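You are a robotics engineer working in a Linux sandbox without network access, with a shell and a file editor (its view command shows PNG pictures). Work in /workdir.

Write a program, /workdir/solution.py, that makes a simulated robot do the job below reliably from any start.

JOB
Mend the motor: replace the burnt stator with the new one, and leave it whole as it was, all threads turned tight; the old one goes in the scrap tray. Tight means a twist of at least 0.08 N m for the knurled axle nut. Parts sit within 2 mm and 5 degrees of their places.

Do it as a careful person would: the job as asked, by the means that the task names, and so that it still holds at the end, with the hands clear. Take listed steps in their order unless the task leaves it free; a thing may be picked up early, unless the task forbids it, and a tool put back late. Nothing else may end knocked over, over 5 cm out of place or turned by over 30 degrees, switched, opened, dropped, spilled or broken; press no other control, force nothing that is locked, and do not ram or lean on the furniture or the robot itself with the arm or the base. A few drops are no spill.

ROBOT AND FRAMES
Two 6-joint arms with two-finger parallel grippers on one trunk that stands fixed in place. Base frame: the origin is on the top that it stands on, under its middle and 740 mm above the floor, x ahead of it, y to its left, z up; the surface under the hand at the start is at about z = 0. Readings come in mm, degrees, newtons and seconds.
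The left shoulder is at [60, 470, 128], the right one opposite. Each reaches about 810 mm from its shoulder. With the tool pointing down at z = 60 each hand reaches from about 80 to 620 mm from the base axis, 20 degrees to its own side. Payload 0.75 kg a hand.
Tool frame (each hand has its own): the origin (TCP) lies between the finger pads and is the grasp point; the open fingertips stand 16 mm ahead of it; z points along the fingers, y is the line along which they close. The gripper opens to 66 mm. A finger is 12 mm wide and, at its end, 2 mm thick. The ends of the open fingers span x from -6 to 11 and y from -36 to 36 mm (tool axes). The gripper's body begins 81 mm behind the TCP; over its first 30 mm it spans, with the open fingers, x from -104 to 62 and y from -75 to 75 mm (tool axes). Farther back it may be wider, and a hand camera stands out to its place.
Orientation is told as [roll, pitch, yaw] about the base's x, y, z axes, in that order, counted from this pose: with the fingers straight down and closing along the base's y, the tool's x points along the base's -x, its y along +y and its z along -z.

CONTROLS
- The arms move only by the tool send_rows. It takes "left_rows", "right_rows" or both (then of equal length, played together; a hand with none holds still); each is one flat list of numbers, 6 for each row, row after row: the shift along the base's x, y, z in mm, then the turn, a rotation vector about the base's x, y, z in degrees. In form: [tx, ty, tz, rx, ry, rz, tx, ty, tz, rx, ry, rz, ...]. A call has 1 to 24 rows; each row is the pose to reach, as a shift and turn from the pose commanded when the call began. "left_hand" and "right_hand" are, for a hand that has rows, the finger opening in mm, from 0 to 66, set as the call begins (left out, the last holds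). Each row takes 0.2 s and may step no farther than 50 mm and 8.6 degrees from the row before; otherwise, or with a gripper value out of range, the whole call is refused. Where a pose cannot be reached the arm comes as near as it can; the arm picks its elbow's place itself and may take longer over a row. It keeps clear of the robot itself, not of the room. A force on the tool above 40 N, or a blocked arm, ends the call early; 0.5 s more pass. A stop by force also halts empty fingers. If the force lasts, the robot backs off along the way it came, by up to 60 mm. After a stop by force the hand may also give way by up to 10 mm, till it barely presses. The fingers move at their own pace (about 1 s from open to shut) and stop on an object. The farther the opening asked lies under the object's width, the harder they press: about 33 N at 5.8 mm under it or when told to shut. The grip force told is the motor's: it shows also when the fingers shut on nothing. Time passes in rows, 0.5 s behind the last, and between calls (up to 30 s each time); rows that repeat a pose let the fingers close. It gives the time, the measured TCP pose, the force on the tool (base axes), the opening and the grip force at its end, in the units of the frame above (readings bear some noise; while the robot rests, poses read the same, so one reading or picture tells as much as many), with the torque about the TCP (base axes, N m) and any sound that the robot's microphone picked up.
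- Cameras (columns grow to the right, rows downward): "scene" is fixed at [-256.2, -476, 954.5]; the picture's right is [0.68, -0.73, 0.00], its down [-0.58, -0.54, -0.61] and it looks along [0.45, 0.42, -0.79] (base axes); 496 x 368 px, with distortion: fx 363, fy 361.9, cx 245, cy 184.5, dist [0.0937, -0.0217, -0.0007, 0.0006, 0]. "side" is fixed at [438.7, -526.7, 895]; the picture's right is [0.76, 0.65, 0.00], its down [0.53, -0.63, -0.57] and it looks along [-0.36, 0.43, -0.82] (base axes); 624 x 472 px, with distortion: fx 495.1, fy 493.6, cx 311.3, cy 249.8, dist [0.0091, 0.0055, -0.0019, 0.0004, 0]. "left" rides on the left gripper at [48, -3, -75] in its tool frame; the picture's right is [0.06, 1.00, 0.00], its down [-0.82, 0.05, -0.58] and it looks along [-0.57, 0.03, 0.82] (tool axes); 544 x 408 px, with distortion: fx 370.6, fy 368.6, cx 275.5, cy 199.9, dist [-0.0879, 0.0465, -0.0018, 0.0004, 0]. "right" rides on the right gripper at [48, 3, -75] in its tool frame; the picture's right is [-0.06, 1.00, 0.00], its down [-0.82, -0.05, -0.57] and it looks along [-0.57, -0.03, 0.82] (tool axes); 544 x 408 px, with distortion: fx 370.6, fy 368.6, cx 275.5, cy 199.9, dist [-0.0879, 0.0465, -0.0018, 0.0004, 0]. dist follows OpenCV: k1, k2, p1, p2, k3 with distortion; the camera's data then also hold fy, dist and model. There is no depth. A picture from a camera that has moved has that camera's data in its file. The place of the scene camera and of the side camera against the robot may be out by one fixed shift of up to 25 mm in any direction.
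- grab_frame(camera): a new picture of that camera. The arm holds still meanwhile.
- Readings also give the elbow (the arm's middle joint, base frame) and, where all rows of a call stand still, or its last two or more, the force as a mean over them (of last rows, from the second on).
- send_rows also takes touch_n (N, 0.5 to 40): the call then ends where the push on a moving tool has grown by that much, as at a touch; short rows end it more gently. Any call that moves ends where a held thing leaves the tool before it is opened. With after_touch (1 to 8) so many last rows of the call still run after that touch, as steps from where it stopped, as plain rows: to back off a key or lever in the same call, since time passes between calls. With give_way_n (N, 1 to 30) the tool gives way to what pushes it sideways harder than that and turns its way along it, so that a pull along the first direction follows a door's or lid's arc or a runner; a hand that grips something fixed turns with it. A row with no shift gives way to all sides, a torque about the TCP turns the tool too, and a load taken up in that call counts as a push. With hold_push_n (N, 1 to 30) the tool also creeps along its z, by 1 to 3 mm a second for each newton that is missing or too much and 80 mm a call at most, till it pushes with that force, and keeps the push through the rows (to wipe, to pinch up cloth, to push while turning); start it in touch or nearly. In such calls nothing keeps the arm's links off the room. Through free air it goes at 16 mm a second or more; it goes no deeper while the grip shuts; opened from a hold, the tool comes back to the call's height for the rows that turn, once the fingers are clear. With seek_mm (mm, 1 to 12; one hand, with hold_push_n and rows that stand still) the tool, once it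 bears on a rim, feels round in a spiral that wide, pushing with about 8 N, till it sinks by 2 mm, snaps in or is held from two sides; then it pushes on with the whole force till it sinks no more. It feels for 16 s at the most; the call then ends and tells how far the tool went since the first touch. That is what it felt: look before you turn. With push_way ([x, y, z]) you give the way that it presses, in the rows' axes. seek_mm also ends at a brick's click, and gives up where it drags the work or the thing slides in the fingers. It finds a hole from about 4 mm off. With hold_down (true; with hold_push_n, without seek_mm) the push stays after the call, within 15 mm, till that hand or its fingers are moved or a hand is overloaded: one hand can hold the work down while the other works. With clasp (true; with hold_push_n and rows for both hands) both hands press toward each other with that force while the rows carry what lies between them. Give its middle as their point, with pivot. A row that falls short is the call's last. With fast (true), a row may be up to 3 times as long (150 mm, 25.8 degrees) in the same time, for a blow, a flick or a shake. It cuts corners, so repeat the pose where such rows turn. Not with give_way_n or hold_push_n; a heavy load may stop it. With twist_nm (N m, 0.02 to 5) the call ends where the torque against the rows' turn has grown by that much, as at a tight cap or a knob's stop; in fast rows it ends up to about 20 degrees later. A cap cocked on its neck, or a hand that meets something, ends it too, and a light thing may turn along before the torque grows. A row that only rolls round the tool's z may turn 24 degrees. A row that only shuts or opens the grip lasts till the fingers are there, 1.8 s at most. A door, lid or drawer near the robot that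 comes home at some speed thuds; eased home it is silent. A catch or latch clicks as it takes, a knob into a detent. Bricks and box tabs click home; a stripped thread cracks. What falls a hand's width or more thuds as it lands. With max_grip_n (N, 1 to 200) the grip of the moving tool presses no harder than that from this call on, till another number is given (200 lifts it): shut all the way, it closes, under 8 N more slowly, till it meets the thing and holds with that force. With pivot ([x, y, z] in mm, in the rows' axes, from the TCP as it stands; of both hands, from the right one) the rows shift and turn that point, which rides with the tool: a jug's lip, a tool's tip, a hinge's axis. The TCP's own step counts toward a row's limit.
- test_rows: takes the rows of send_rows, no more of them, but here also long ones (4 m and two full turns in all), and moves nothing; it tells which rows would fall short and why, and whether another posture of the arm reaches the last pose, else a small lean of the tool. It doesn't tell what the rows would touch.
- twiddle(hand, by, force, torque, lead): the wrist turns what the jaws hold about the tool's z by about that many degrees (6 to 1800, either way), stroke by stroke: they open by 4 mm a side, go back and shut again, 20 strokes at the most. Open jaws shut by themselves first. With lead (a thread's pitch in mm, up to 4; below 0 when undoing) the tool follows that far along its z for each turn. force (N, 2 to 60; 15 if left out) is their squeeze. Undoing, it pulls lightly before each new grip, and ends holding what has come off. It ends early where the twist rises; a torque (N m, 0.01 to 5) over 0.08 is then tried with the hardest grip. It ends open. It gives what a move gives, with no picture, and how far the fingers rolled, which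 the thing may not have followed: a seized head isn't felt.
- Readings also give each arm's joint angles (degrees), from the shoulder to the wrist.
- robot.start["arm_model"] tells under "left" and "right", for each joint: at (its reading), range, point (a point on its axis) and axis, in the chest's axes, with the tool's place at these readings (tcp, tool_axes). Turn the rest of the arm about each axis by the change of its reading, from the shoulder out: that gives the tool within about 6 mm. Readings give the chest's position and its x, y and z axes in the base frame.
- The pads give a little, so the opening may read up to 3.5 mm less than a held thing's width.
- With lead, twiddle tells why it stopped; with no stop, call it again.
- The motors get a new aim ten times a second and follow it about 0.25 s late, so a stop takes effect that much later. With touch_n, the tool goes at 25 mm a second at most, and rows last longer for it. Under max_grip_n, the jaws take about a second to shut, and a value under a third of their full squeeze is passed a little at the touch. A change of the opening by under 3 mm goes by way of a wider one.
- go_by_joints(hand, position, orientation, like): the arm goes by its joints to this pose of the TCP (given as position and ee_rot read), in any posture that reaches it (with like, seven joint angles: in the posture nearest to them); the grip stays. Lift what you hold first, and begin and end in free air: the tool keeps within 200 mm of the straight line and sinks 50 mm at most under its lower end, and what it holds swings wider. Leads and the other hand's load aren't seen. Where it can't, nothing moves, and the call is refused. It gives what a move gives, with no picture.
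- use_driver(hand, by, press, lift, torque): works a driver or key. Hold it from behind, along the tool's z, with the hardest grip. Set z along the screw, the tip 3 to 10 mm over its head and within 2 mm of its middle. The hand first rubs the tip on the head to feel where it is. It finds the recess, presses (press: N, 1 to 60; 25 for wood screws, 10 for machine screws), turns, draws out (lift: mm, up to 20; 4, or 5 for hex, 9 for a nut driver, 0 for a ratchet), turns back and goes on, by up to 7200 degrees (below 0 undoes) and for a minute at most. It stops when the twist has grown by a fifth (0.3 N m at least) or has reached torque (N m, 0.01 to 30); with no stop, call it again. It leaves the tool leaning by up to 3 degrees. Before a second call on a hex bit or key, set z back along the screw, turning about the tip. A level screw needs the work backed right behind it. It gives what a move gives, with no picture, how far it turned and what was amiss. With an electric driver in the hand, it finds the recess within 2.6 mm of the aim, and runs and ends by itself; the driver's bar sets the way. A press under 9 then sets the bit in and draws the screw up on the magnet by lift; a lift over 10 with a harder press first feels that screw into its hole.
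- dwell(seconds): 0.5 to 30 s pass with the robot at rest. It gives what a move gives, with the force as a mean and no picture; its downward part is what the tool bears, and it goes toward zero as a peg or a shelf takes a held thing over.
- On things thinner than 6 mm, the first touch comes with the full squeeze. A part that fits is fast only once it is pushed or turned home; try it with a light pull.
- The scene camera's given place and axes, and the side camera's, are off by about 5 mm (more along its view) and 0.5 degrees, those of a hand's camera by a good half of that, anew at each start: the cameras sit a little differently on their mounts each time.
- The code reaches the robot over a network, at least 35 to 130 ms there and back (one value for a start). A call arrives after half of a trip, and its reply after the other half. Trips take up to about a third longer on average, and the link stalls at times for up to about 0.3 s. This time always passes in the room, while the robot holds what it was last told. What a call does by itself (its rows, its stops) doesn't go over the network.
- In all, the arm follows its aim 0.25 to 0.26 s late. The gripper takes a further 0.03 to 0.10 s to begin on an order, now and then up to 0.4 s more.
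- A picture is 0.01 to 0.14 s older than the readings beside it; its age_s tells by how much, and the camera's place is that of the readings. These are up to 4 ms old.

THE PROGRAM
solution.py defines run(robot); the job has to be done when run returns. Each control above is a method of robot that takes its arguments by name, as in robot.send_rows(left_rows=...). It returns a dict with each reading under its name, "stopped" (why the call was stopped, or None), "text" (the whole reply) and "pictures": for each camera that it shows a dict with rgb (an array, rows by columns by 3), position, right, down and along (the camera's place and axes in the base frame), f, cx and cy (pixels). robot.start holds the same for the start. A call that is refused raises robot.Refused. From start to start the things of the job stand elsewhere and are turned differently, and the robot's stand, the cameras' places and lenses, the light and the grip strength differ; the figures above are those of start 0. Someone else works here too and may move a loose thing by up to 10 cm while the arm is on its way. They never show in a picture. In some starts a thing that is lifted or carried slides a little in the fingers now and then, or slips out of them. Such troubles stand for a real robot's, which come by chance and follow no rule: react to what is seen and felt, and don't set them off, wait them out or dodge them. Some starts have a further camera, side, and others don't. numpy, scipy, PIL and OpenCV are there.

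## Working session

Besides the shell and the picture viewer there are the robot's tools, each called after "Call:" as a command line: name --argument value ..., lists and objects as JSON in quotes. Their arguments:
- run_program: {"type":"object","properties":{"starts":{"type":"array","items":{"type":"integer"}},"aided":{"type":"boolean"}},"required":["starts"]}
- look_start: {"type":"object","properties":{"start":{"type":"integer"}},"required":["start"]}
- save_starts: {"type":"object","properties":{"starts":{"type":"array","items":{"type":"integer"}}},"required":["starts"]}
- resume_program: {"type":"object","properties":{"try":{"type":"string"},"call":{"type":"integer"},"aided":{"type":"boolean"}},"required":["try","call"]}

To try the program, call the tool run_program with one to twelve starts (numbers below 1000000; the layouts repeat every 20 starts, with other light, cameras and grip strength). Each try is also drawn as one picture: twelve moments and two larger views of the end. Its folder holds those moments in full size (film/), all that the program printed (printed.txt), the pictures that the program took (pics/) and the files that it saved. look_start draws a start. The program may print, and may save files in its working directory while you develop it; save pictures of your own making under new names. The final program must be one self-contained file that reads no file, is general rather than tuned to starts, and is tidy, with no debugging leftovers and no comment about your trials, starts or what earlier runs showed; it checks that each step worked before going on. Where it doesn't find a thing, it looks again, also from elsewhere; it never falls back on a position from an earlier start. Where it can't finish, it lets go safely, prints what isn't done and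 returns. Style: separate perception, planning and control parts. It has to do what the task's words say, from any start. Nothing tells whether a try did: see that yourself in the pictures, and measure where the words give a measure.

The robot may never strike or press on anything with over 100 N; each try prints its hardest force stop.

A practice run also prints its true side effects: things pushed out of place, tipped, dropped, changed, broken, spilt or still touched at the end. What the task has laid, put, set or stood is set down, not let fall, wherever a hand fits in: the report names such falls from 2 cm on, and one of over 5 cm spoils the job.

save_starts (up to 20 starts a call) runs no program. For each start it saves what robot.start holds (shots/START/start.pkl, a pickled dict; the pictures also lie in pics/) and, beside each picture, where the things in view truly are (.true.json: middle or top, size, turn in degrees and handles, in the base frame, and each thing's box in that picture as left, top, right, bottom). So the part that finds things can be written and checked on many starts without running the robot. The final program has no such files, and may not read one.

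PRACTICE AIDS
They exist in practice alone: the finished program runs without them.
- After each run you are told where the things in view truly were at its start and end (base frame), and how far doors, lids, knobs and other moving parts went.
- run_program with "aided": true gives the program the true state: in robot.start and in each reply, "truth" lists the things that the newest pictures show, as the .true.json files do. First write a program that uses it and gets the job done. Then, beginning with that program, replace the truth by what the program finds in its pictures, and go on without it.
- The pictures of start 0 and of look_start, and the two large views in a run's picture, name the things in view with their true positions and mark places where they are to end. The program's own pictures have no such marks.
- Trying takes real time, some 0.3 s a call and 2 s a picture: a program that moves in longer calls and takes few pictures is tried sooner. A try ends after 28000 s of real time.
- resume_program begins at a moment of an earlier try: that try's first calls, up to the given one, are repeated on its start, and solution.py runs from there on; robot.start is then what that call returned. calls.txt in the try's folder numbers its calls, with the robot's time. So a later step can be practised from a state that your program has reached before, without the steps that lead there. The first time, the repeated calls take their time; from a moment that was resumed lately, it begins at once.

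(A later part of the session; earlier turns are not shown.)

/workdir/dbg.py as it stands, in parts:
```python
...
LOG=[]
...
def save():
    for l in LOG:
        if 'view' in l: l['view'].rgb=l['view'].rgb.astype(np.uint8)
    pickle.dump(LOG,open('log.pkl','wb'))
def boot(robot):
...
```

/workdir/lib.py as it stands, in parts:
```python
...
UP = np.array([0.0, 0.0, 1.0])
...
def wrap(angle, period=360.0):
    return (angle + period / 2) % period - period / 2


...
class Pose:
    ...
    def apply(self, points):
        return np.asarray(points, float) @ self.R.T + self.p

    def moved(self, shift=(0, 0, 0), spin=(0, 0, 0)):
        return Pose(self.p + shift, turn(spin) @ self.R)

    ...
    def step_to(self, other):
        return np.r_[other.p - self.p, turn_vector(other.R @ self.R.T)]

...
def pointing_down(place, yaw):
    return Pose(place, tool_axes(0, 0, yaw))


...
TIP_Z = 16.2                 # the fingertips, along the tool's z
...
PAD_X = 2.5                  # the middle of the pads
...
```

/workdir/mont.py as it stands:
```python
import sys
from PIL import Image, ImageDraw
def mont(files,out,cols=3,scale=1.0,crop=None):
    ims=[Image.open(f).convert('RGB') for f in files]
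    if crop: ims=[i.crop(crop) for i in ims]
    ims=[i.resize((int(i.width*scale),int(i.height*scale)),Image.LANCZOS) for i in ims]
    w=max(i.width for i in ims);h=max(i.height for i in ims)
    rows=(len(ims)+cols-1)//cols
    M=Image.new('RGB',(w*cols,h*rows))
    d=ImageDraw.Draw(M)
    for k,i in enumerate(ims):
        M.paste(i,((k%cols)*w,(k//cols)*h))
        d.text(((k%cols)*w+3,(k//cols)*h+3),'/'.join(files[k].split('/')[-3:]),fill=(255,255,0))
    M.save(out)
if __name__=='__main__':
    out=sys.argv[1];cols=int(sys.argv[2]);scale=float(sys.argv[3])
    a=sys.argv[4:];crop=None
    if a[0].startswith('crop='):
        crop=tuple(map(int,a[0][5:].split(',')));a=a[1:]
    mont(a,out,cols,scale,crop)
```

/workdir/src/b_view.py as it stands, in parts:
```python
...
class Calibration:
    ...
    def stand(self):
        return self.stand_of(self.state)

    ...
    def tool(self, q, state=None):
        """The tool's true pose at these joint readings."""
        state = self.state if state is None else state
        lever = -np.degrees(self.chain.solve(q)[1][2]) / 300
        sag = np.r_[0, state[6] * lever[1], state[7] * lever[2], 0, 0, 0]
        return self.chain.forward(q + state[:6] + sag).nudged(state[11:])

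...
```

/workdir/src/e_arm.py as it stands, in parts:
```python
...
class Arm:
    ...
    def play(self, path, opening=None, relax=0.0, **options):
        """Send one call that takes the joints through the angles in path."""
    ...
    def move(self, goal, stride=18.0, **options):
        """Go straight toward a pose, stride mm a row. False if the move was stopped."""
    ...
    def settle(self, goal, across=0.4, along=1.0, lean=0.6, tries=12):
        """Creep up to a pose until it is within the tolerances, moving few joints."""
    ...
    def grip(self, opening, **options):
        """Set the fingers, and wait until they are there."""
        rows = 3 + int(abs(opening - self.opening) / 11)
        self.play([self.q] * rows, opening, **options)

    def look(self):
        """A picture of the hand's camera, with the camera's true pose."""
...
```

View /workdir/v/a.png

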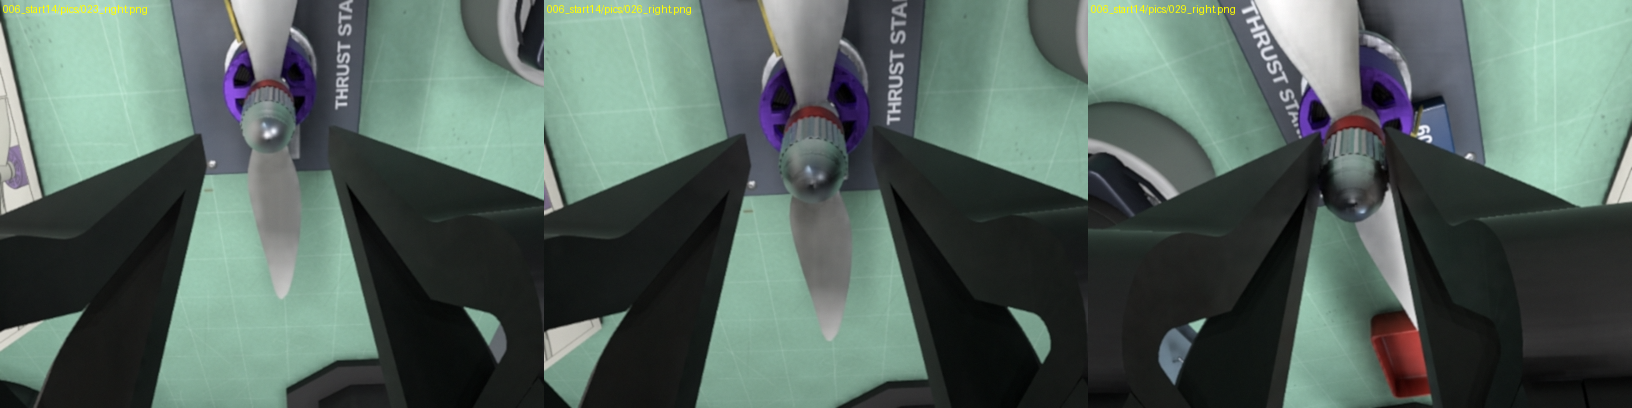

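```bash
cd /workdir; cat >> dbg.py <<'E'
class D:
    def __init__(s,robot,arm): s.robot=robot;s.arm=arm;s.C=arm.calibration
    def at(s,tip,px=PAD_X,xy=None,yaw=90):
        P=pointing_down([0,0,0],yaw);c=s.C.stand.p if xy is None else np.r_[xy,0]
        P.p=c+UP*tip-P.R@[px,0,TIP_Z];return P
    def rep(s,tag,tr=True,px=PAD_X):
        arm=s.arm;t=arm.tool;r=arm.reply
        print(tag,'t',r['time_s'],'tip',t.apply([px,0,TIP_Z])-s.C.stand.p,'rot',pointing_down(t.p,t.yaw+180).step_to(t)[3:5],'yaw %.1f'%wrap(t.yaw+180),'w',arm.opening,r['right_grip_force'],'F',arm.force,'T',r['right_torque'],'trail',getattr(arm,'trail',None),arm.stopped or '', r['text'].split('1.0]]')[-1].replace('\n',' | '))
        if tr and s.T: print('     ',[(x['name'][:9],x['centre'],x['yaw'],x['tilt']) for x in s.T if 'centre' in x and x['name'] not in('ruler','leaflet','duct tape','scrap tray') and (tr is True or tr in x['name'])])
    T=None
    def snap(s,tag):
        g=s.robot.grab_frame
        def g2(**k):
            r=g(**k);s.T=r.get('truth');return r
        class W: grab_frame=staticmethod(g2)
        s.arm.robot=W;v=s.arm.look();s.arm.robot=s.robot;snap(s.arm,tag,v);LOG[-1]['truth']=s.T;return v
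    def go(s,g,tol=.6,stride=8):
        s.arm.move(g,stride=stride);return s.arm.settle(g,across=tol)
    def roll(s,by,opening=None,wait=0,rate=20,**kw):
        arm=s.arm;n=int(abs(by)/rate)+1
        arm.play([arm.q]*wait+[arm.q+np.eye(6)[5]*by*(k+1)/n for k in range(n)],opening,**kw)
E
cat > solution.py <<'E'
import sys,time; sys.path.insert(0,'/workdir')
from dbg import *
def run(robot):
    arm=boot(robot);C=arm.calibration;d=D(robot,arm)
    arm.grip(34)
    d.go(d.at(142,.5));d.snap('over nut')
    for a in (-150,-120,-90,-60,60,90,120,150):
        r=robot.test_rows(right_rows=[0,0,-28,0,0,0,0,0,-28,0,0,a]);print(a,r['text'][:300],list(r))
    d.go(d.at(114.5,.5));d.snap('at nut');d.rep('at nut',px=0)
    d.roll(70,28)
    for k in range(16):
        print('settle',arm.settle(d.at(114.5+.25*k,0,yaw=20),across=.8,along=1.2,lean=1))
        d.roll(-120,0,wait=4,max_grip_n=25);d.snap('tw');d.rep('tw','knurl',0)
        d.roll(120,28,wait=3)
    d.roll(-70);d.go(d.at(117,1));arm.grip(0);d.snap('grip');d.rep('grip','knurl')
    arm.move(arm.tool.moved(UP*30),stride=4);d.snap('up');d.rep('up')
    robot.grab_frame(camera='scene')
    save()
E
```

```text
(no output)
```

Call:
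run_program --starts '[11]' --aided true

```text
start 11: the program ran to its end; ended at 222 s after 194 calls; force stops 0; side effects: none; picture: runs/007_start11/film.png
truly, at the start (base frame, mm): new stator middle [195.0, -160.0, 10.0], turned -29.0 degrees; purple motor bell middle [108.0, -20.0, 80.0], turned -90.0 degrees; long white propeller middle [108.0, -20.0, 98.0], turned -90.0 degrees; red thrust bearing middle [108.0, -20.0, 107.0], turned -90.0 degrees; knurled axle nut middle [108.0, -20.0, 124.0], turned -90.0 degrees; scrap tray top [73.0, -202.0, 4.0], turned 26.0 degrees; duct tape middle [483.0, 410.0, 24.0], turned -60.0 degrees; ruler middle [513.0, -430.0, 2.0], turned -84.0 degrees; scrap tray middle [73.0, -202.0, 12.0], turned 26.0 degrees
truly, at the end (base frame, mm): new stator middle [195.0, -160.0, 10.0], turned -29.0 degrees; purple motor bell middle [108.0, -20.0, 80.0], turned -90.0 degrees; long white propeller middle [108.0, -20.0, 98.0], turned -90.0 degrees; red thrust bearing middle [108.0, -20.0, 107.0], turned -90.0 degrees; knurled axle nut middle [108.0, -20.0, 128.0], turned -54.0 degrees; burnt stator middle [108.0, -20.0, 76.0], turned -90.0 degrees; scrap tray top [73.0, -202.0, 4.0], turned 26.0 degrees; scrap tray middle [73.0, -202.0, 12.0], turned 26.0 degrees; duct tape middle [483.0, 410.0, 24.0], turned -60.0 degrees; leaflet middle [416.0, -23.0, 133.0], turned -82.0 degrees
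settle 9
tw t 144.5 tip [  1.26  -1.38 118.67] rot [-1.55  1.11] yaw 139.7 w 16.2 24.0 F [  0.7 -11.6  -5.8] T [0.5, -0.16, -0.06] trail [ 0.77 -1.07  1.48 -0.88 -2.42  0.14]  
      [('knurled a', [108.0, -20.0, 126.0], -23.0, 0)]
settle 6
tw t 155.2 tip [  0.79  -1.05 119.17] rot [-2.04  2.09] yaw 139.4 w 16.9 23.1 F [ -1.   -9.6 -13.6] T [0.44, -0.04, -0.05] trail [ 1.02 -1.74  2.96 -1.84 -3.5   0.67]  
      [('knurled a', [108.0, -20.0, 126.0], 95.0, 0)]
settle 4
tw t 164.7 tip [  1.72  -1.54 123.88] rot [-1.67  1.89] yaw 139.7 w 16.3 22.8 F [ -1.1 -14.  -15.5] T [0.37, -0.06, -0.06] trail [ 1.03 -1.82  2.32 -1.64 -3.19  0.82]  
      [('knurled a', [108.0, -20.0, 127.0], -145.0, 0)]
settle 6
tw t 174.9 tip [  1.38  -1.46 118.57] rot [-1.53  1.9 ] yaw 139.6 w 16.5 23.7 F [-1.  -6.6 -8.8] T [0.51, -0.12, -0.07] trail [ 0.94 -1.41  2.34 -1.74 -2.76  0.71]  
      [('knurled a', [108.0, -20.0, 127.0], -28.0, 0)]
settle 4
tw t 184.2 tip [  3.45  -2.6  125.43] rot [-1.37  1.77] yaw 139.2 w 15.6 18.9 F [ 1.5 -9.3 -9.4] T [0.35, -0.03, -0.01] trail [ 1.13 -1.63  2.44 -1.35 -3.32  0.48]  
      [('knurled a', [108.0, -20.0, 127.0], 77.0, 0)]
settle 10
tw t 197.5 tip [  0.57  -0.72 118.13] rot [-1.47  1.65] yaw 139.2 w 16.8 22.9 F [  0.3 -13.    0.2] T [0.34, -0.2, -0.02] trail [ 0.81 -0.49  2.19 -1.08 -3.14 -0.01]  
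      [('knurled a', [108.0, -20.0, 127.0], -163.0, 0)]
settle 5
tw t 207.8 tip [  0.62  -0.96 119.8 ] rot [-1.38  1.73] yaw 139.7 w 16.7 22.1 F [ -1.2 -11.3  -6.6] T [0.42, -0.03, -0.04] trail [ 0.75 -1.58  2.1  -1.62 -2.85  0.4 ]  
      [('knurled a', [108.0, -20.0, 128.0], -50.0, 0)]
grip t 219.2 tip [ -0.11  -1.84 117.08] rot [-0.04 -0.01] yaw 89.9 w 16.6 23.5 F [-0.1  1.1 -2.9] T [0.0, 0.0, 0.0] trail [-0.08 -0.43 -0.48  0.1   0.19  0.1 ]  
      [('knurled a', [108.0, -20.0, 128.0], -50.0, 0)]
up t 221.3 tip [ -0.     0.48 143.61] rot [ 0.5 -0.1] yaw 89.9 w 0.0 23.0 F [0.8 5.5 3. ] T [-0.24, 0.06, 0.03] trail [-0.1  -1.28 -0.9   0.06  1.25  0.09] stopped in row 8 (right hand): the held thing left the tool; the commanded pose is now the measured one  | stopped in row 8 (right hand): the held thing left the tool; the commanded pose is now the measured one
      [('new stato', [195.0, -160.0, 10.0], -29.0, 0), ('purple mo', [108.0, -20.0, 80.0], -90.0, 0), ('long whit', [108.0, -20.0, 98.0], -90.0, 0), ('red thrus', [108.0, -20.0, 107.0], -90.0, 0), ('knurled a', [108.0, -20.0, 128.0], -54.0, 0), ('burnt sta', [108.0, -20.0, 76.0], -90.0, 0)]
```

```bash
cd /workdir; R=$(ls -d runs/*|tail -1); head -n 42 $R/printed.txt | cut -c1-300; python3 mont.py v/a.png 3 1 $(ls $R/pics/*right.png | tail -n 3)
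```

```text
mount [ 45.89   5.76 -77.06]
233 [  0.04  -0.02  -0.09  -1.27   0.89  -0.23  -0.01  -0.02 108.69 -23.22  89.47  -0.     0.     0.04  -0.01  -0.01   0.  ] [ 3.64 -3.11  0.89 -0.94 -1.1   0.62]
159 [ -0.01   0.16  -0.63  -1.36   0.89  -0.86   0.34  -0.05 108.3  -20.28  90.09  -0.02  -0.07  -0.12  -0.01  -0.02   0.01] [ 4.54 -1.15 -0.27 -1.14 -1.05  1.15]
240 [ -0.     0.22  -0.81  -1.27   0.8   -0.54   0.36   0.03 108.47 -18.87  89.83   0.22  -0.55  -0.18   0.12   0.06  -0.11] [ 4.79 -0.13  0.02 -0.72 -1.11  0.45]
164 [  0.     0.58  -0.66  -1.23   0.75  -0.53  -0.23   0.21 107.92 -20.29  89.82   0.15  -0.44  -0.03   0.11   0.12  -0.09] [ 4.32 -1.57  0.34 -0.59 -1.03  0.49]
-150 every row is in reach ['stopped', 'text', 'every row is in reach', 'truth', 'pictures']
-120 every row is in reach ['stopped', 'text', 'every row is in reach', 'truth', 'pictures']
-90 every row is in reach ['stopped', 'text', 'every row is in reach', 'truth', 'pictures']
-60 every row is in reach ['stopped', 'text', 'every row is in reach', 'truth', 'pictures']
60 every row is in reach ['stopped', 'text', 'every row is in reach', 'truth', 'pictures']
90 every row is in reach ['stopped', 'text', 'every row is in reach', 'truth', 'pictures']
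120 every row is in reach ['stopped', 'text', 'every row is in reach', 'truth', 'pictures']
150 every row is in reach ['stopped', 'text', 'every row is in reach', 'truth', 'pictures']
at nut t 30.7 tip [ -0.52  -0.2  114.58] rot [ 0.01 -0.  ] yaw 89.9 w 34.2 0.0 F [-1.4 -5.3 -2.6] T [0.24, -0.02, -0.04] trail [-0.04 -0.02  0.03  0.06 -0.06 -0.06]  
      [('new stato', [195.0, -160.0, 10.0], -29.0, 0), ('purple mo', [108.0, -20.0, 80.0], -90.0, 0), ('long whit', [108.0, -20.0, 98.0], -90.0, 0), ('red thrus', [108.0, -20.0, 107.0], -90.0, 0), ('knurled a', [108.0, -20.0, 124.0], -90.0, 0), ('burnt sta', [108.0, -20.0, 76.0], -90.0, 0)]
settle 9
tw t 41.7 tip [  2.02  -2.25 113.2 ] rot [-1.21  0.44] yaw 139.9 w 16.6 24.5 F [ 1.1 -9.6 -0.3] T [-0.03, -0.04, -0.02] trail [ 0.46 -0.59  1.15 -0.2  -1.52 -0.3 ]  
      [('knurled a', [108.0, -20.0, 124.0], 12.0, 0)]
settle 8
tw t 54.1 tip [  1.13  -1.33 115.75] rot [-0.71  1.39] yaw 139.6 w 16.8 23.0 F [-0.4 -7.9 -4.3] T [0.15, -0.01, -0.01] trail [ 0.7  -1.25  1.42 -0.92 -2.42  0.02]  
      [('knurled a', [108.0, -20.0, 124.0], 128.0, 0)]
settle 5
tw t 63.7 tip [  1.82  -1.89 118.91] rot [-0.59  1.1 ] yaw 139.5 w 16.9 24.7 F [ -0.2 -10.7 -15.2] T [0.41, -0.02, -0.07] trail [ 0.77 -1.36  1.21 -1.12 -2.04  0.18]  
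      [('knurled a', [108.0, -20.0, 124.0], -119.0, 0)]
settle 9
tw t 76.1 tip [  1.82  -1.8  119.28] rot [-1.62  1.71] yaw 139.6 w 16.6 22.4 F [ -1.4 -12.4 -14.8] T [0.4, 0.02, -0.04] trail [ 0.86 -1.67  1.78 -1.55 -2.7   0.39]  
      [('knurled a', [108.0, -20.0, 125.0], -9.0, 0)]
settle 5
tw t 85.3 tip [  1.35  -1.47 121.71] rot [-1.21  1.64] yaw 139.3 w 16.4 23.7 F [ -1.2 -12.8 -14.6] T [0.37, -0.01, -0.04] trail [ 0.86 -1.6   1.97 -1.4  -2.88  0.35]  
      [('knurled a', [108.0, -20.0, 125.0], 107.0, 0)]
settle 10
tw t 98.2 tip [ -0.56   0.03 116.97] rot [-2.42  2.29] yaw 139.6 w 16.6 23.6 F [ -0.6 -13.5  -8.7] T [0.47, -0.01, -0.06] trail [ 0.85 -1.92  2.93 -1.88 -3.79  0.24]  
      [('knurled a', [108.0, -20.0, 125.0], -123.0, 0)]
settle 6
tw t 109.0 tip [  1.81  -1.81 117.4 ] rot [-1.34  1.63] yaw 139.2 w 16.7 22.3 F [ -1.   -7.2 -13.3] T [0.45, -0.02, -0.06] trail [ 0.83 -0.97  1.49 -1.37 -2.4   0.18]  
      [('knurled a', [108.0, -20.0, 125.0], -10.0, 0)]
settle 9
tw t 122.0 tip [  1.67  -1.72 119.8 ] rot [-1.93  2.01] yaw 139.4 w 16.5 23.6 F [ -0.1 -13.  -15. ] T [0.3, -0.01, -0.07] trail [ 1.04 -1.62  2.27 -1.65 -3.63  0.64]  
      [('knurled a', [108.0, -20.0, 126.0], 106.0, 0)]
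settle 5
tw t 131.3 tip [  1.81  -1.66 118.07] rot [-0.36  1.41] yaw 139.6 w 16.7 22.6 F [-0.3 -6.5 -6.7] T [0.48, -0.08, -0.05] trail [ 0.82 -0.87  0.98 -1.42 -1.81  0.53]  
      [('knurled a', [108.0, -20.0, 126.0], -142.0, 0)]
```

View /workdir/v/a.png

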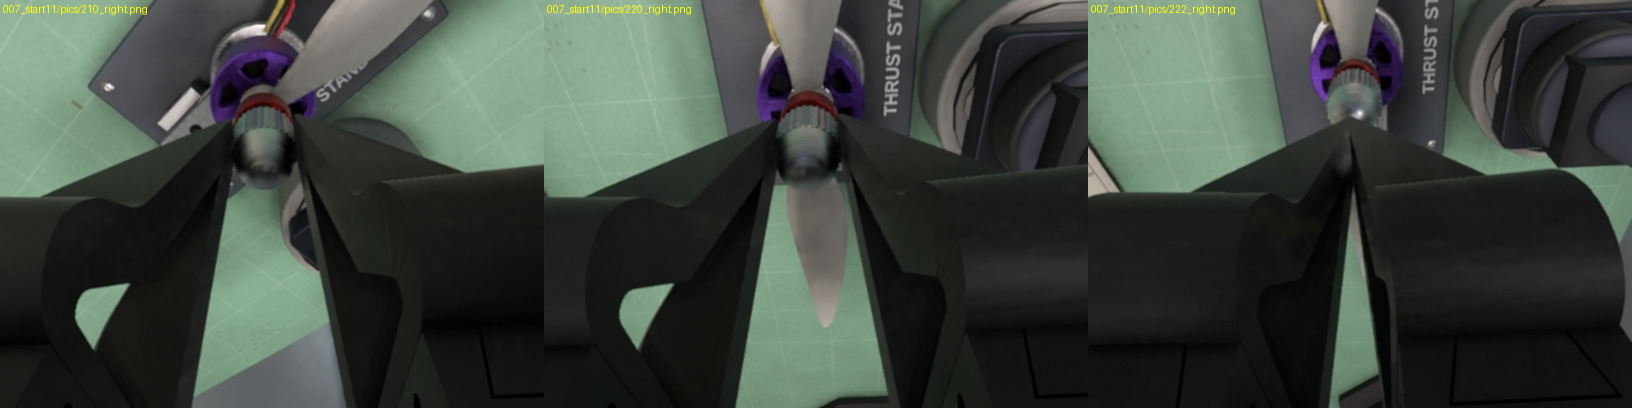

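```bash
cd /workdir; ls -la; ls runs; wc -l src/*.py dbg.py solution.py; cat build.sh
```

```text
total 116
drwxr-xr-x  9 agent agent  4096 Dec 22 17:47 .
drwxr-xr-x 22 root  root   4096 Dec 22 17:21 ..
drwxr-xr-x  2 agent agent  4096 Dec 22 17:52 __pycache__
-rw-r--r--  1 agent agent   511 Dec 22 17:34 ana.py
-rw-r--r--  1 agent agent    60 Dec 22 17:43 build.sh
-rw-r--r--  1 agent agent  2719 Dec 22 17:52 dbg.py
-rw-r--r--  1 agent agent  1047 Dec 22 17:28 dev.py
-rw-r--r--  1 agent agent  1457 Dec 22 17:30 exp.py
-rw-r--r--  1 agent agent  1194 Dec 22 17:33 kin.py
-rw-r--r--  1 agent agent 22074 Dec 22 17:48 lib.py
-rw-r--r--  1 agent agent   867 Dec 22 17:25 mont.py
drwxr-xr-x  2 agent agent  4096 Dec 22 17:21 pics
-rw-r--r--  1 agent agent  1054 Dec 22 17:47 plot.py
drwxr-xr-x 10 agent agent  4096 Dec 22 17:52 runs
drwxr-xr-x 22 agent agent  4096 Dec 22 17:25 shots
-rw-r--r--  1 agent agent   847 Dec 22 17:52 solution.py
drwxr-xr-x  2 agent agent  4096 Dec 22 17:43 src
drwxr-xr-x  3 agent agent  4096 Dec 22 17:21 start0
-rw-r--r--  1 agent agent   962 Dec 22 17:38 t1.py
-rw-r--r--  1 agent agent   646 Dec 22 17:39 t2.py
-rw-r--r--  1 agent agent  3193 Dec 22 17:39 t3.py
-rw-r--r--  1 agent agent  1859 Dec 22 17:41 t4.py
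-rw-r--r--  1 agent agent  3983 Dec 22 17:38 trk.py
drwxr-xr-x  2 agent agent  4096 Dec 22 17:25 v
002_start14
003_start11
003_start14
004_start14
005_start14
005_start2
006_start14
007_start11
  137 src/a_head.py
  270 src/b_view.py
  117 src/e_arm.py
   46 dbg.py
   18 solution.py
  588 total
cd /workdir; cat src/*.py > lib.py; python3 -c "import lib"
```

```bash
cd /workdir; cat src/a_head.py src/b_view.py
```

```text
"""Replace the burnt stator of the motor on the thrust stand.

Lengths are in mm and angles in degrees, in the robot's base frame.
The file has four parts: geometry, perception, planning and control.
"""
import cv2
import numpy as np
from scipy.ndimage import map_coordinates
from scipy.spatial.transform import Rotation

# =============================================================================
# Geometry
# =============================================================================

UP = np.array([0.0, 0.0, 1.0])
TOOL_DOWN = np.diag([-1.0, 1.0, -1.0])


class Trouble(Exception):
    """A step did not work and cannot be put right."""


def turn(vector):
    return Rotation.from_rotvec(vector, degrees=True).as_matrix()


def turn_vector(matrix):
    return Rotation.from_matrix(matrix).as_rotvec(degrees=True)


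def tool_axes(roll, pitch, yaw):
    return Rotation.from_euler("xyz", [roll, pitch, yaw], degrees=True).as_matrix() @ TOOL_DOWN


def nearest_rotation(matrix):
    u, _, v = np.linalg.svd(matrix)
    return u @ v


def unit(v):
    return v / np.maximum(np.linalg.norm(v, axis=-1, keepdims=True), 1e-9)


def wrap(angle, period=360.0):
    return (angle + period / 2) % period - period / 2


def heading(angle):
    return np.array([np.cos(np.radians(angle)), np.sin(np.radians(angle)), 0.0])


def jacobian(function, x, step=1e-3):
    value = function(x)
    return value, np.array([(function(x + e * step) - value) / step for e in np.eye(len(x))]).T


class Pose:
    """A place p and axes R (as columns)."""

    def __init__(self, p=(0, 0, 0), R=np.eye(3)):
        self.p, self.R = np.array(p, float), np.array(R, float)

    def __matmul__(self, other):
        return Pose(self.p + self.R @ other.p, self.R @ other.R)

    def inverse(self):
        return Pose(-self.R.T @ self.p, self.R.T)

    def apply(self, points):
        return np.asarray(points, float) @ self.R.T + self.p

    def moved(self, shift=(0, 0, 0), spin=(0, 0, 0)):
        return Pose(self.p + shift, turn(spin) @ self.R)

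    def nudged(self, step):
        return self.moved(step[:3], step[3:])

    def step_to(self, other):
        return np.r_[other.p - self.p, turn_vector(other.R @ self.R.T)]

    def at_height(self, z):
        return Pose([self.p[0], self.p[1], z], self.R)

    @property
    def yaw(self):
        """Direction of the x axis, seen from above."""
        return np.degrees(np.arctan2(self.R[1, 0], self.R[0, 0]))

    @property
    def lean(self):
        """Angle between the z axis and the plumb line."""
        return np.degrees(np.arccos(min(abs(self.R[2, 2]), 1.0)))


def upright(place, yaw=0.0):
    return Pose(place, turn(UP * yaw))


def pointing_down(place, yaw):
    return Pose(place, tool_axes(0, 0, yaw))


class Chain:
    """Kinematics of one arm, from the arm model that the robot gives."""

    JOINTS = [0, 1, 3, 4, 5, 6]

    def __init__(self, model, chest):
        self.zero = np.array(model["at"], float)[self.JOINTS]
        self.range = np.array(model["range"], float)[self.JOINTS]
        self.points = chest.apply(np.array(model["point"], float)[self.JOINTS])
        self.axes = unit(np.array(model["axis"], float)[self.JOINTS]) @ chest.R.T
        self.tool = chest @ Pose(model["tcp"], nearest_rotation(np.array(model["tool_axes"]).T))

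    def solve(self, q):
        """The tool's pose at these joint angles, and its change for a degree of each."""
        R, t = np.eye(3), np.zeros(3)
        axes, points = np.empty((6, 3)), np.empty((6, 3))
        for i, Q in enumerate(turn(self.axes * (q - self.zero)[:, None])):
            axes[i], points[i] = R @ self.axes[i], R @ self.points[i] + t
            R, t = R @ Q, t + R @ (self.points[i] - Q @ self.points[i])
        pose = Pose(t, R) @ self.tool
        return pose, np.r_[np.radians(np.cross(axes, pose.p - points).T), axes.T]

    def forward(self, q):
        return self.solve(q)[0]

    def inverse(self, goal, q, forward=None):
        """Joint angles near q for this pose; None where it is out of reach."""
        for _ in range(40):
            pose, J = self.solve(q)
            error = (forward(q) if forward else pose).step_to(goal)
            if np.abs(error).max() < 0.005:
                return q
            step = np.linalg.lstsq(J, error, rcond=None)[0]
            q = q + step * min(1.0, 20 / np.abs(step).max())
        return None


# =============================================================================
# Perception: pictures and edges
# =============================================================================

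class View:
    """A picture with its lens and the pose of its camera."""

    def __init__(self, picture):
        self.rgb = np.asarray(picture["rgb"], np.float32)
        self.height, self.width = self.rgb.shape[:2]
        self.K = np.array([[picture["f"], 0, picture["cx"]],
                           [0, picture.get("fy", picture["f"]), picture["cy"]], [0, 0, 1.0]])
        self.dist = np.array(picture.get("dist", np.zeros(5)), float)
        axes = np.array([picture["right"], picture["down"], picture["along"]], float).T
        self.pose = Pose(picture["position"], nearest_rotation(axes))
        self.blocked = np.zeros((self.height, self.width), bool)

    def project(self, points, pose=None):
        pose = pose or self.pose
        c = (np.asarray(points, float) - pose.p) @ pose.R
        depth = np.maximum(c[..., 2], 1.0)
        x, y = c[..., 0] / depth, c[..., 1] / depth
        r = np.minimum(x * x + y * y, 1.5)
        k1, k2, p1, p2, k3 = self.dist
        g = 1 + r * (k1 + r * (k2 + r * k3))
        u = x * g + 2 * p1 * x * y + p2 * (r + 2 * x * x)
        v = y * g + 2 * p2 * x * y + p1 * (r + 2 * y * y)
        return np.stack([self.K[0, 0] * u + self.K[0, 2], self.K[1, 1] * v + self.K[1, 2]], -1)

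    def rays(self, pixels):
        flat = cv2.undistortPoints(np.array(pixels, float).reshape(-1, 1, 2), self.K, self.dist)[:, 0]
        return np.c_[flat, np.ones(len(flat))] @ self.pose.R.T

    def on_level(self, pixels, z):
        rays = self.rays(pixels)
        return self.pose.p + rays * ((z - self.pose.p[2]) / np.minimum(rays[:, 2], -0.05))[:, None]

    def colours(self, pixels):
        where = [pixels[..., 1], pixels[..., 0]]
        return np.stack([map_coordinates(self.rgb[..., k], where, order=1, mode="nearest")
                         for k in range(3)], -1)

    def shows(self, pixels, margin=2):
        """Which pixels lie in the picture and are not behind the fingers."""
        u, v = np.round(pixels[..., 0]).astype(int), np.round(pixels[..., 1]).astype(int)
        inside = (u >= margin) & (u < self.width - margin) & (v >= margin) & (v < self.height - margin)
        return inside & ~self.blocked[np.clip(v, 0, self.height - 1), np.clip(u, 0, self.width - 1)]


def greenness(c):
    return (c[..., 1] - (c[..., 0] + c[..., 2]) / 2) / (c.mean(-1) + 10)


def line_normals(view, points, along, outward, pose=None):
    """Pixels of points on model lines, and the lines' outward normals in the picture."""
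    pixels = view.project(points, pose)
    tangent = unit(view.project(points + along * 0.5, pose) - pixels)
    normals = np.c_[tangent[:, 1], -tangent[:, 0]]
    side = ((view.project(points + outward * 0.5, pose) - pixels) * normals).sum(1)
    return pixels, normals * np.where(side < 0, -1, 1)[:, None]


def find_edges(view, pixels, normals, reach, judge, gap=3):
    """Search along each normal for the strongest edge that judge(inner, outer) accepts.

    judge gets the colours at gap pixels on either side, and gives the colour
    direction in which the edge rises outward (zero to reject it).
    Returns which searches found an edge, and its place to a fraction of a pixel.
    """
    pad = 2 * gap
    steps = np.arange(-2 * reach - pad - 1, 2 * reach + pad + 2) / 2
    grid = pixels[:, None] + normals[:, None] * steps[None, :, None]
    sideways = np.c_[normals[:, 1], -normals[:, 0]][:, None]
    colours = sum(view.colours(grid + sideways * k) for k in (-0.8, 0, 0.8)) / 3
    n = len(steps)
    direction = judge(colours[:, :n - 2 * pad], colours[:, 2 * pad:])
    visible = view.shows(grid)
    direction = direction * (visible[:, :n - 2 * pad] & visible[:, 2 * pad:])[..., None]
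    slope = np.zeros_like(colours)
    slope[:, 2:-2] = colours[:, 4:] - colours[:, :-4]
    before, here, after = ((slope[:, pad + k:n - pad + k] * direction).sum(-1) for k in (-1, 0, 1))
    nearness = 1 - 0.5 * (steps[pad:n - pad] / (reach + 1)) ** 2
    best = np.argmax(here * nearness * ((here >= before) & (here >= after)), 1)
    a, b, c = (x[np.arange(len(pixels)), best] for x in (before, here, after))
    offset = steps[pad + best] + 0.25 * np.clip((a - c) / np.minimum(a - 2 * b + c, -1e-6), -1, 1)
    return (b > 5) & (b >= a) & (b >= c), pixels + normals * offset[:, None]


def robust_fit(residuals, x, prior, scale, noise):
    """Least squares that ignore outliers, with a prior about zero (its inverse covariance).

    scale is the residual that counts as an outlier, noise the one to be expected.
    """
    for _ in range(4):
        r, J = jacobian(residuals, x)
        weight = 1 / (1 + (r / scale) ** 2) ** 2 / noise ** 2
        information = J.T @ (J * weight[:, None]) + prior
        x = x - np.linalg.solve(information, J.T @ (weight * r) + prior @ x)
    return x, np.linalg.inv(information), residuals(x)


def prior_of(*spreads):
    return np.diag(1 / np.array(spreads, float) ** 2)


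# =============================================================================
# Perception: the hand's own fingers
# =============================================================================

TIP_Z = 16.2                 # the fingertips, along the tool's z
TIP_X = (7.4, -2.2)          # their two corners, along the tool's x
PAD_X = 2.5                  # the middle of the pads


def finger_lines(opening):
    """Points on the fingers' outline in the tool's frame, with tangents and outward ways."""
    rows = []
    for side in (-1, 1):
        y = opening / 2 - 0.19
        for x in np.linspace(TIP_X[0] - 1.4, TIP_X[1] + 1.4, 12):
            rows.append([[x, side * y, TIP_Z], [1, 0, 0], [0, -side, 0]])
        for s in np.linspace(1.5, 14, 16):
            rows.append([[TIP_X[0] + 0.209 * s, side * (y + 2.53 + 0.422 * s), TIP_Z - s],
                         [0.209, side * 0.422, -1], [1, 0, 0]])
        for s in np.linspace(1.5, 25, 16):
            rows.append([[TIP_X[1] - 0.353 * s, side * (y + 0.099 * s), TIP_Z - s],
                         [-0.353, side * 0.099, -1], [0, -side, 0]])
    return np.array(rows, float).transpose(1, 0, 2)


def finger_edge(inner, outer):
    return ((inner.mean(-1) < 65) & (outer.mean(-1) > inner.mean(-1) + 35))[..., None] * np.full(3, 1 / 3)


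def fit_mount(shots, nominal):
    """The camera's true pose in the tool's frame, from the fingers' outline; None if unclear.

    shots is a list of (view, opening).
    """
    x = np.zeros(3)
    for reach in (40, 20, 8, 3, 3):
        parts, support = [], 0
        for view, opening in shots:
            lines = finger_lines(opening)
            pixels, normals = line_normals(view, *lines, pose=nominal.moved(x))
            found, edges = find_edges(view, pixels, normals, reach, finger_edge, gap=4)
            parts.append((view, lines[0], edges, normals, found))
            support = support + found
        if np.count_nonzero(support) < 30:
            return None

        def residuals(shift):
            return np.concatenate([((view.project(points, nominal.moved(shift)) - edges) * normals).sum(1)[found]
                                   for view, points, edges, normals, found in parts])
        x, covariance, r = robust_fit(residuals, x, prior_of(5, 5, 5), max(reach / 2.5, 0.6), 0.5)
    clear = np.count_nonzero(support) >= 70 and np.mean(np.abs(r) < 0.8) > 0.7
    return nominal.moved(x) if clear else None


def finger_shadow(view, tool, opening):
    """The part of a hand camera's picture that the fingers may hide."""
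    mask = np.zeros(view.blocked.shape, np.uint8)
    for side in (-1, 1):
        y = opening / 2 - 0.3
        near, far = TIP_X
        corners = [[far, y, TIP_Z], [near, y, TIP_Z], [near, y + 2.6, TIP_Z],
                   [near + 0.22 * 45, y + 2.6 + 0.42 * 45, TIP_Z - 45]]
        low = [far - 0.353 * 50, y + 0.099 * 50, TIP_Z - 50]
        outline = view.project(tool.apply(np.array(corners + [low]) * [1, side, 1]))
        edge = view.width if outline[3, 0] > outline[1, 0] else 0
        rim = [[edge, outline[3, 1] - 25], [edge, view.height], [outline[4, 0], view.height]]
        cv2.fillPoly(mask, [np.round(np.r_[outline[:4], rim, outline[4:]]).astype(np.int32)], 1)
    return cv2.dilate(mask, np.ones((3, 3), np.uint8)) > 0


# =============================================================================
# Perception: the stand, and where the hand truly is
# =============================================================================

PLATE = (85.0, 55.0, 6.0)    # half length, half width and thickness of the stand's plate


def plate_lines(eye):
    """Points on the plate's outline as seen from eye (stand frame), with tangents and normals."""
    rows = []
    for axis in (0, 1):
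        for side in (-1, 1):
            outward, along = np.eye(3)[axis] * side, np.eye(3)[1 - axis]
            z = 0.5 if eye @ outward > PLATE[axis] else PLATE[2] - 0.5
            for s in np.arange(4 - PLATE[1 - axis], PLATE[1 - axis] - 3.9, 2.0):
                rows.append([outward * PLATE[axis] + along * s + UP * z, along, outward])
    return np.array(rows).transpose(1, 0, 2)


def plate_edge(inner, outer):
    mat, plate = greenness(outer), greenness(inner)
    return ((mat > 0.10) & (plate < 0.08) & (mat - plate > 0.08))[..., None] * np.array([0, 1.0, 0])


class Calibration:
    """Kalman filter for the errors of one arm's readings and the place of the stand.

    State: six joint offsets, the sag of shoulder and elbow, the stand's x, y and yaw,
    and a small remainder in the tool's pose that is forgotten as the arm travels.
    """

    REMAINDER = np.array([0.7, 0.7, 0.9, 0.2, 0.2, 0.2])

    def __init__(self, chain):
        self.chain = chain
        self.mount = None
        self.state = np.zeros(17)
        self.covariance = np.diag(np.r_[0.7, [2.0] * 5, 1, 1, 20, 20, 3, self.REMAINDER] ** 2)
        self.last_q = None

    @property
    def stand(self):
        return self.stand_of(self.state)

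    @staticmethod
    def stand_of(state):
        return upright([state[8], state[9], 0], state[10])

    def tool(self, q, state=None):
        """The tool's true pose at these joint readings."""
        state = self.state if state is None else state
        lever = -np.degrees(self.chain.solve(q)[1][2]) / 300
        sag = np.r_[0, state[6] * lever[1], state[7] * lever[2], 0, 0, 0]
        return self.chain.forward(q + state[:6] + sag).nudged(state[11:])

    def travel(self, q):
        if self.last_q is not None:
            keep = np.exp(-np.linalg.norm(q - self.last_q) / 60 - 0.01)
            fade = np.r_[np.ones(11), np.full(6, keep)]
            self.state = self.state * fade
            self.covariance = self.covariance * np.outer(fade, fade)
            self.covariance[11:, 11:] += np.diag(self.REMAINDER ** 2 * (1 - keep ** 2))
        self.last_q = q

    def observe(self, view, q):
        """Correct the state by the plate's outline in a hand camera's view; True if it was seen."""
        def camera(state):
            return self.stand_of(state).inverse() @ self.tool(q, state) @ self.mount

        guess = camera(self.state)
        _, H = jacobian(lambda state: guess.step_to(camera(state)), self.state)
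        prior = np.linalg.inv(H @ self.covariance @ H.T)
        spread = np.sqrt(np.linalg.inv(prior).diagonal().max())
        x, seen = np.zeros(6), False
        for reach in (24, 14, 8, 4, 2) if spread > 4 else (7, 4, 2):
            view.pose = guess.nudged(x)
            lines = plate_lines(view.pose.p)
            pixels, normals = line_normals(view, *lines)
            found, edges = find_edges(view, pixels, normals, reach, plate_edge, gap=4)
            if found.sum() < 15:
                break

            def residuals(step):
                return ((view.project(lines[0], guess.nudged(step)) - edges) * normals).sum(1)[found]
            x, posterior, r = robust_fit(residuals, x, prior, max(reach / 2.5, 0.7), 0.6)
        else:
            seen = np.mean(np.abs(r) < 0.6) > 0.6
        if seen:
            gain = self.covariance @ H.T @ prior
            self.state = self.state + gain @ x
            self.covariance = self.covariance - gain @ (np.linalg.inv(prior) - posterior) @ gain.T
        view.pose = self.tool(q) @ self.mount
        return int(found.sum()) if seen else 0
```

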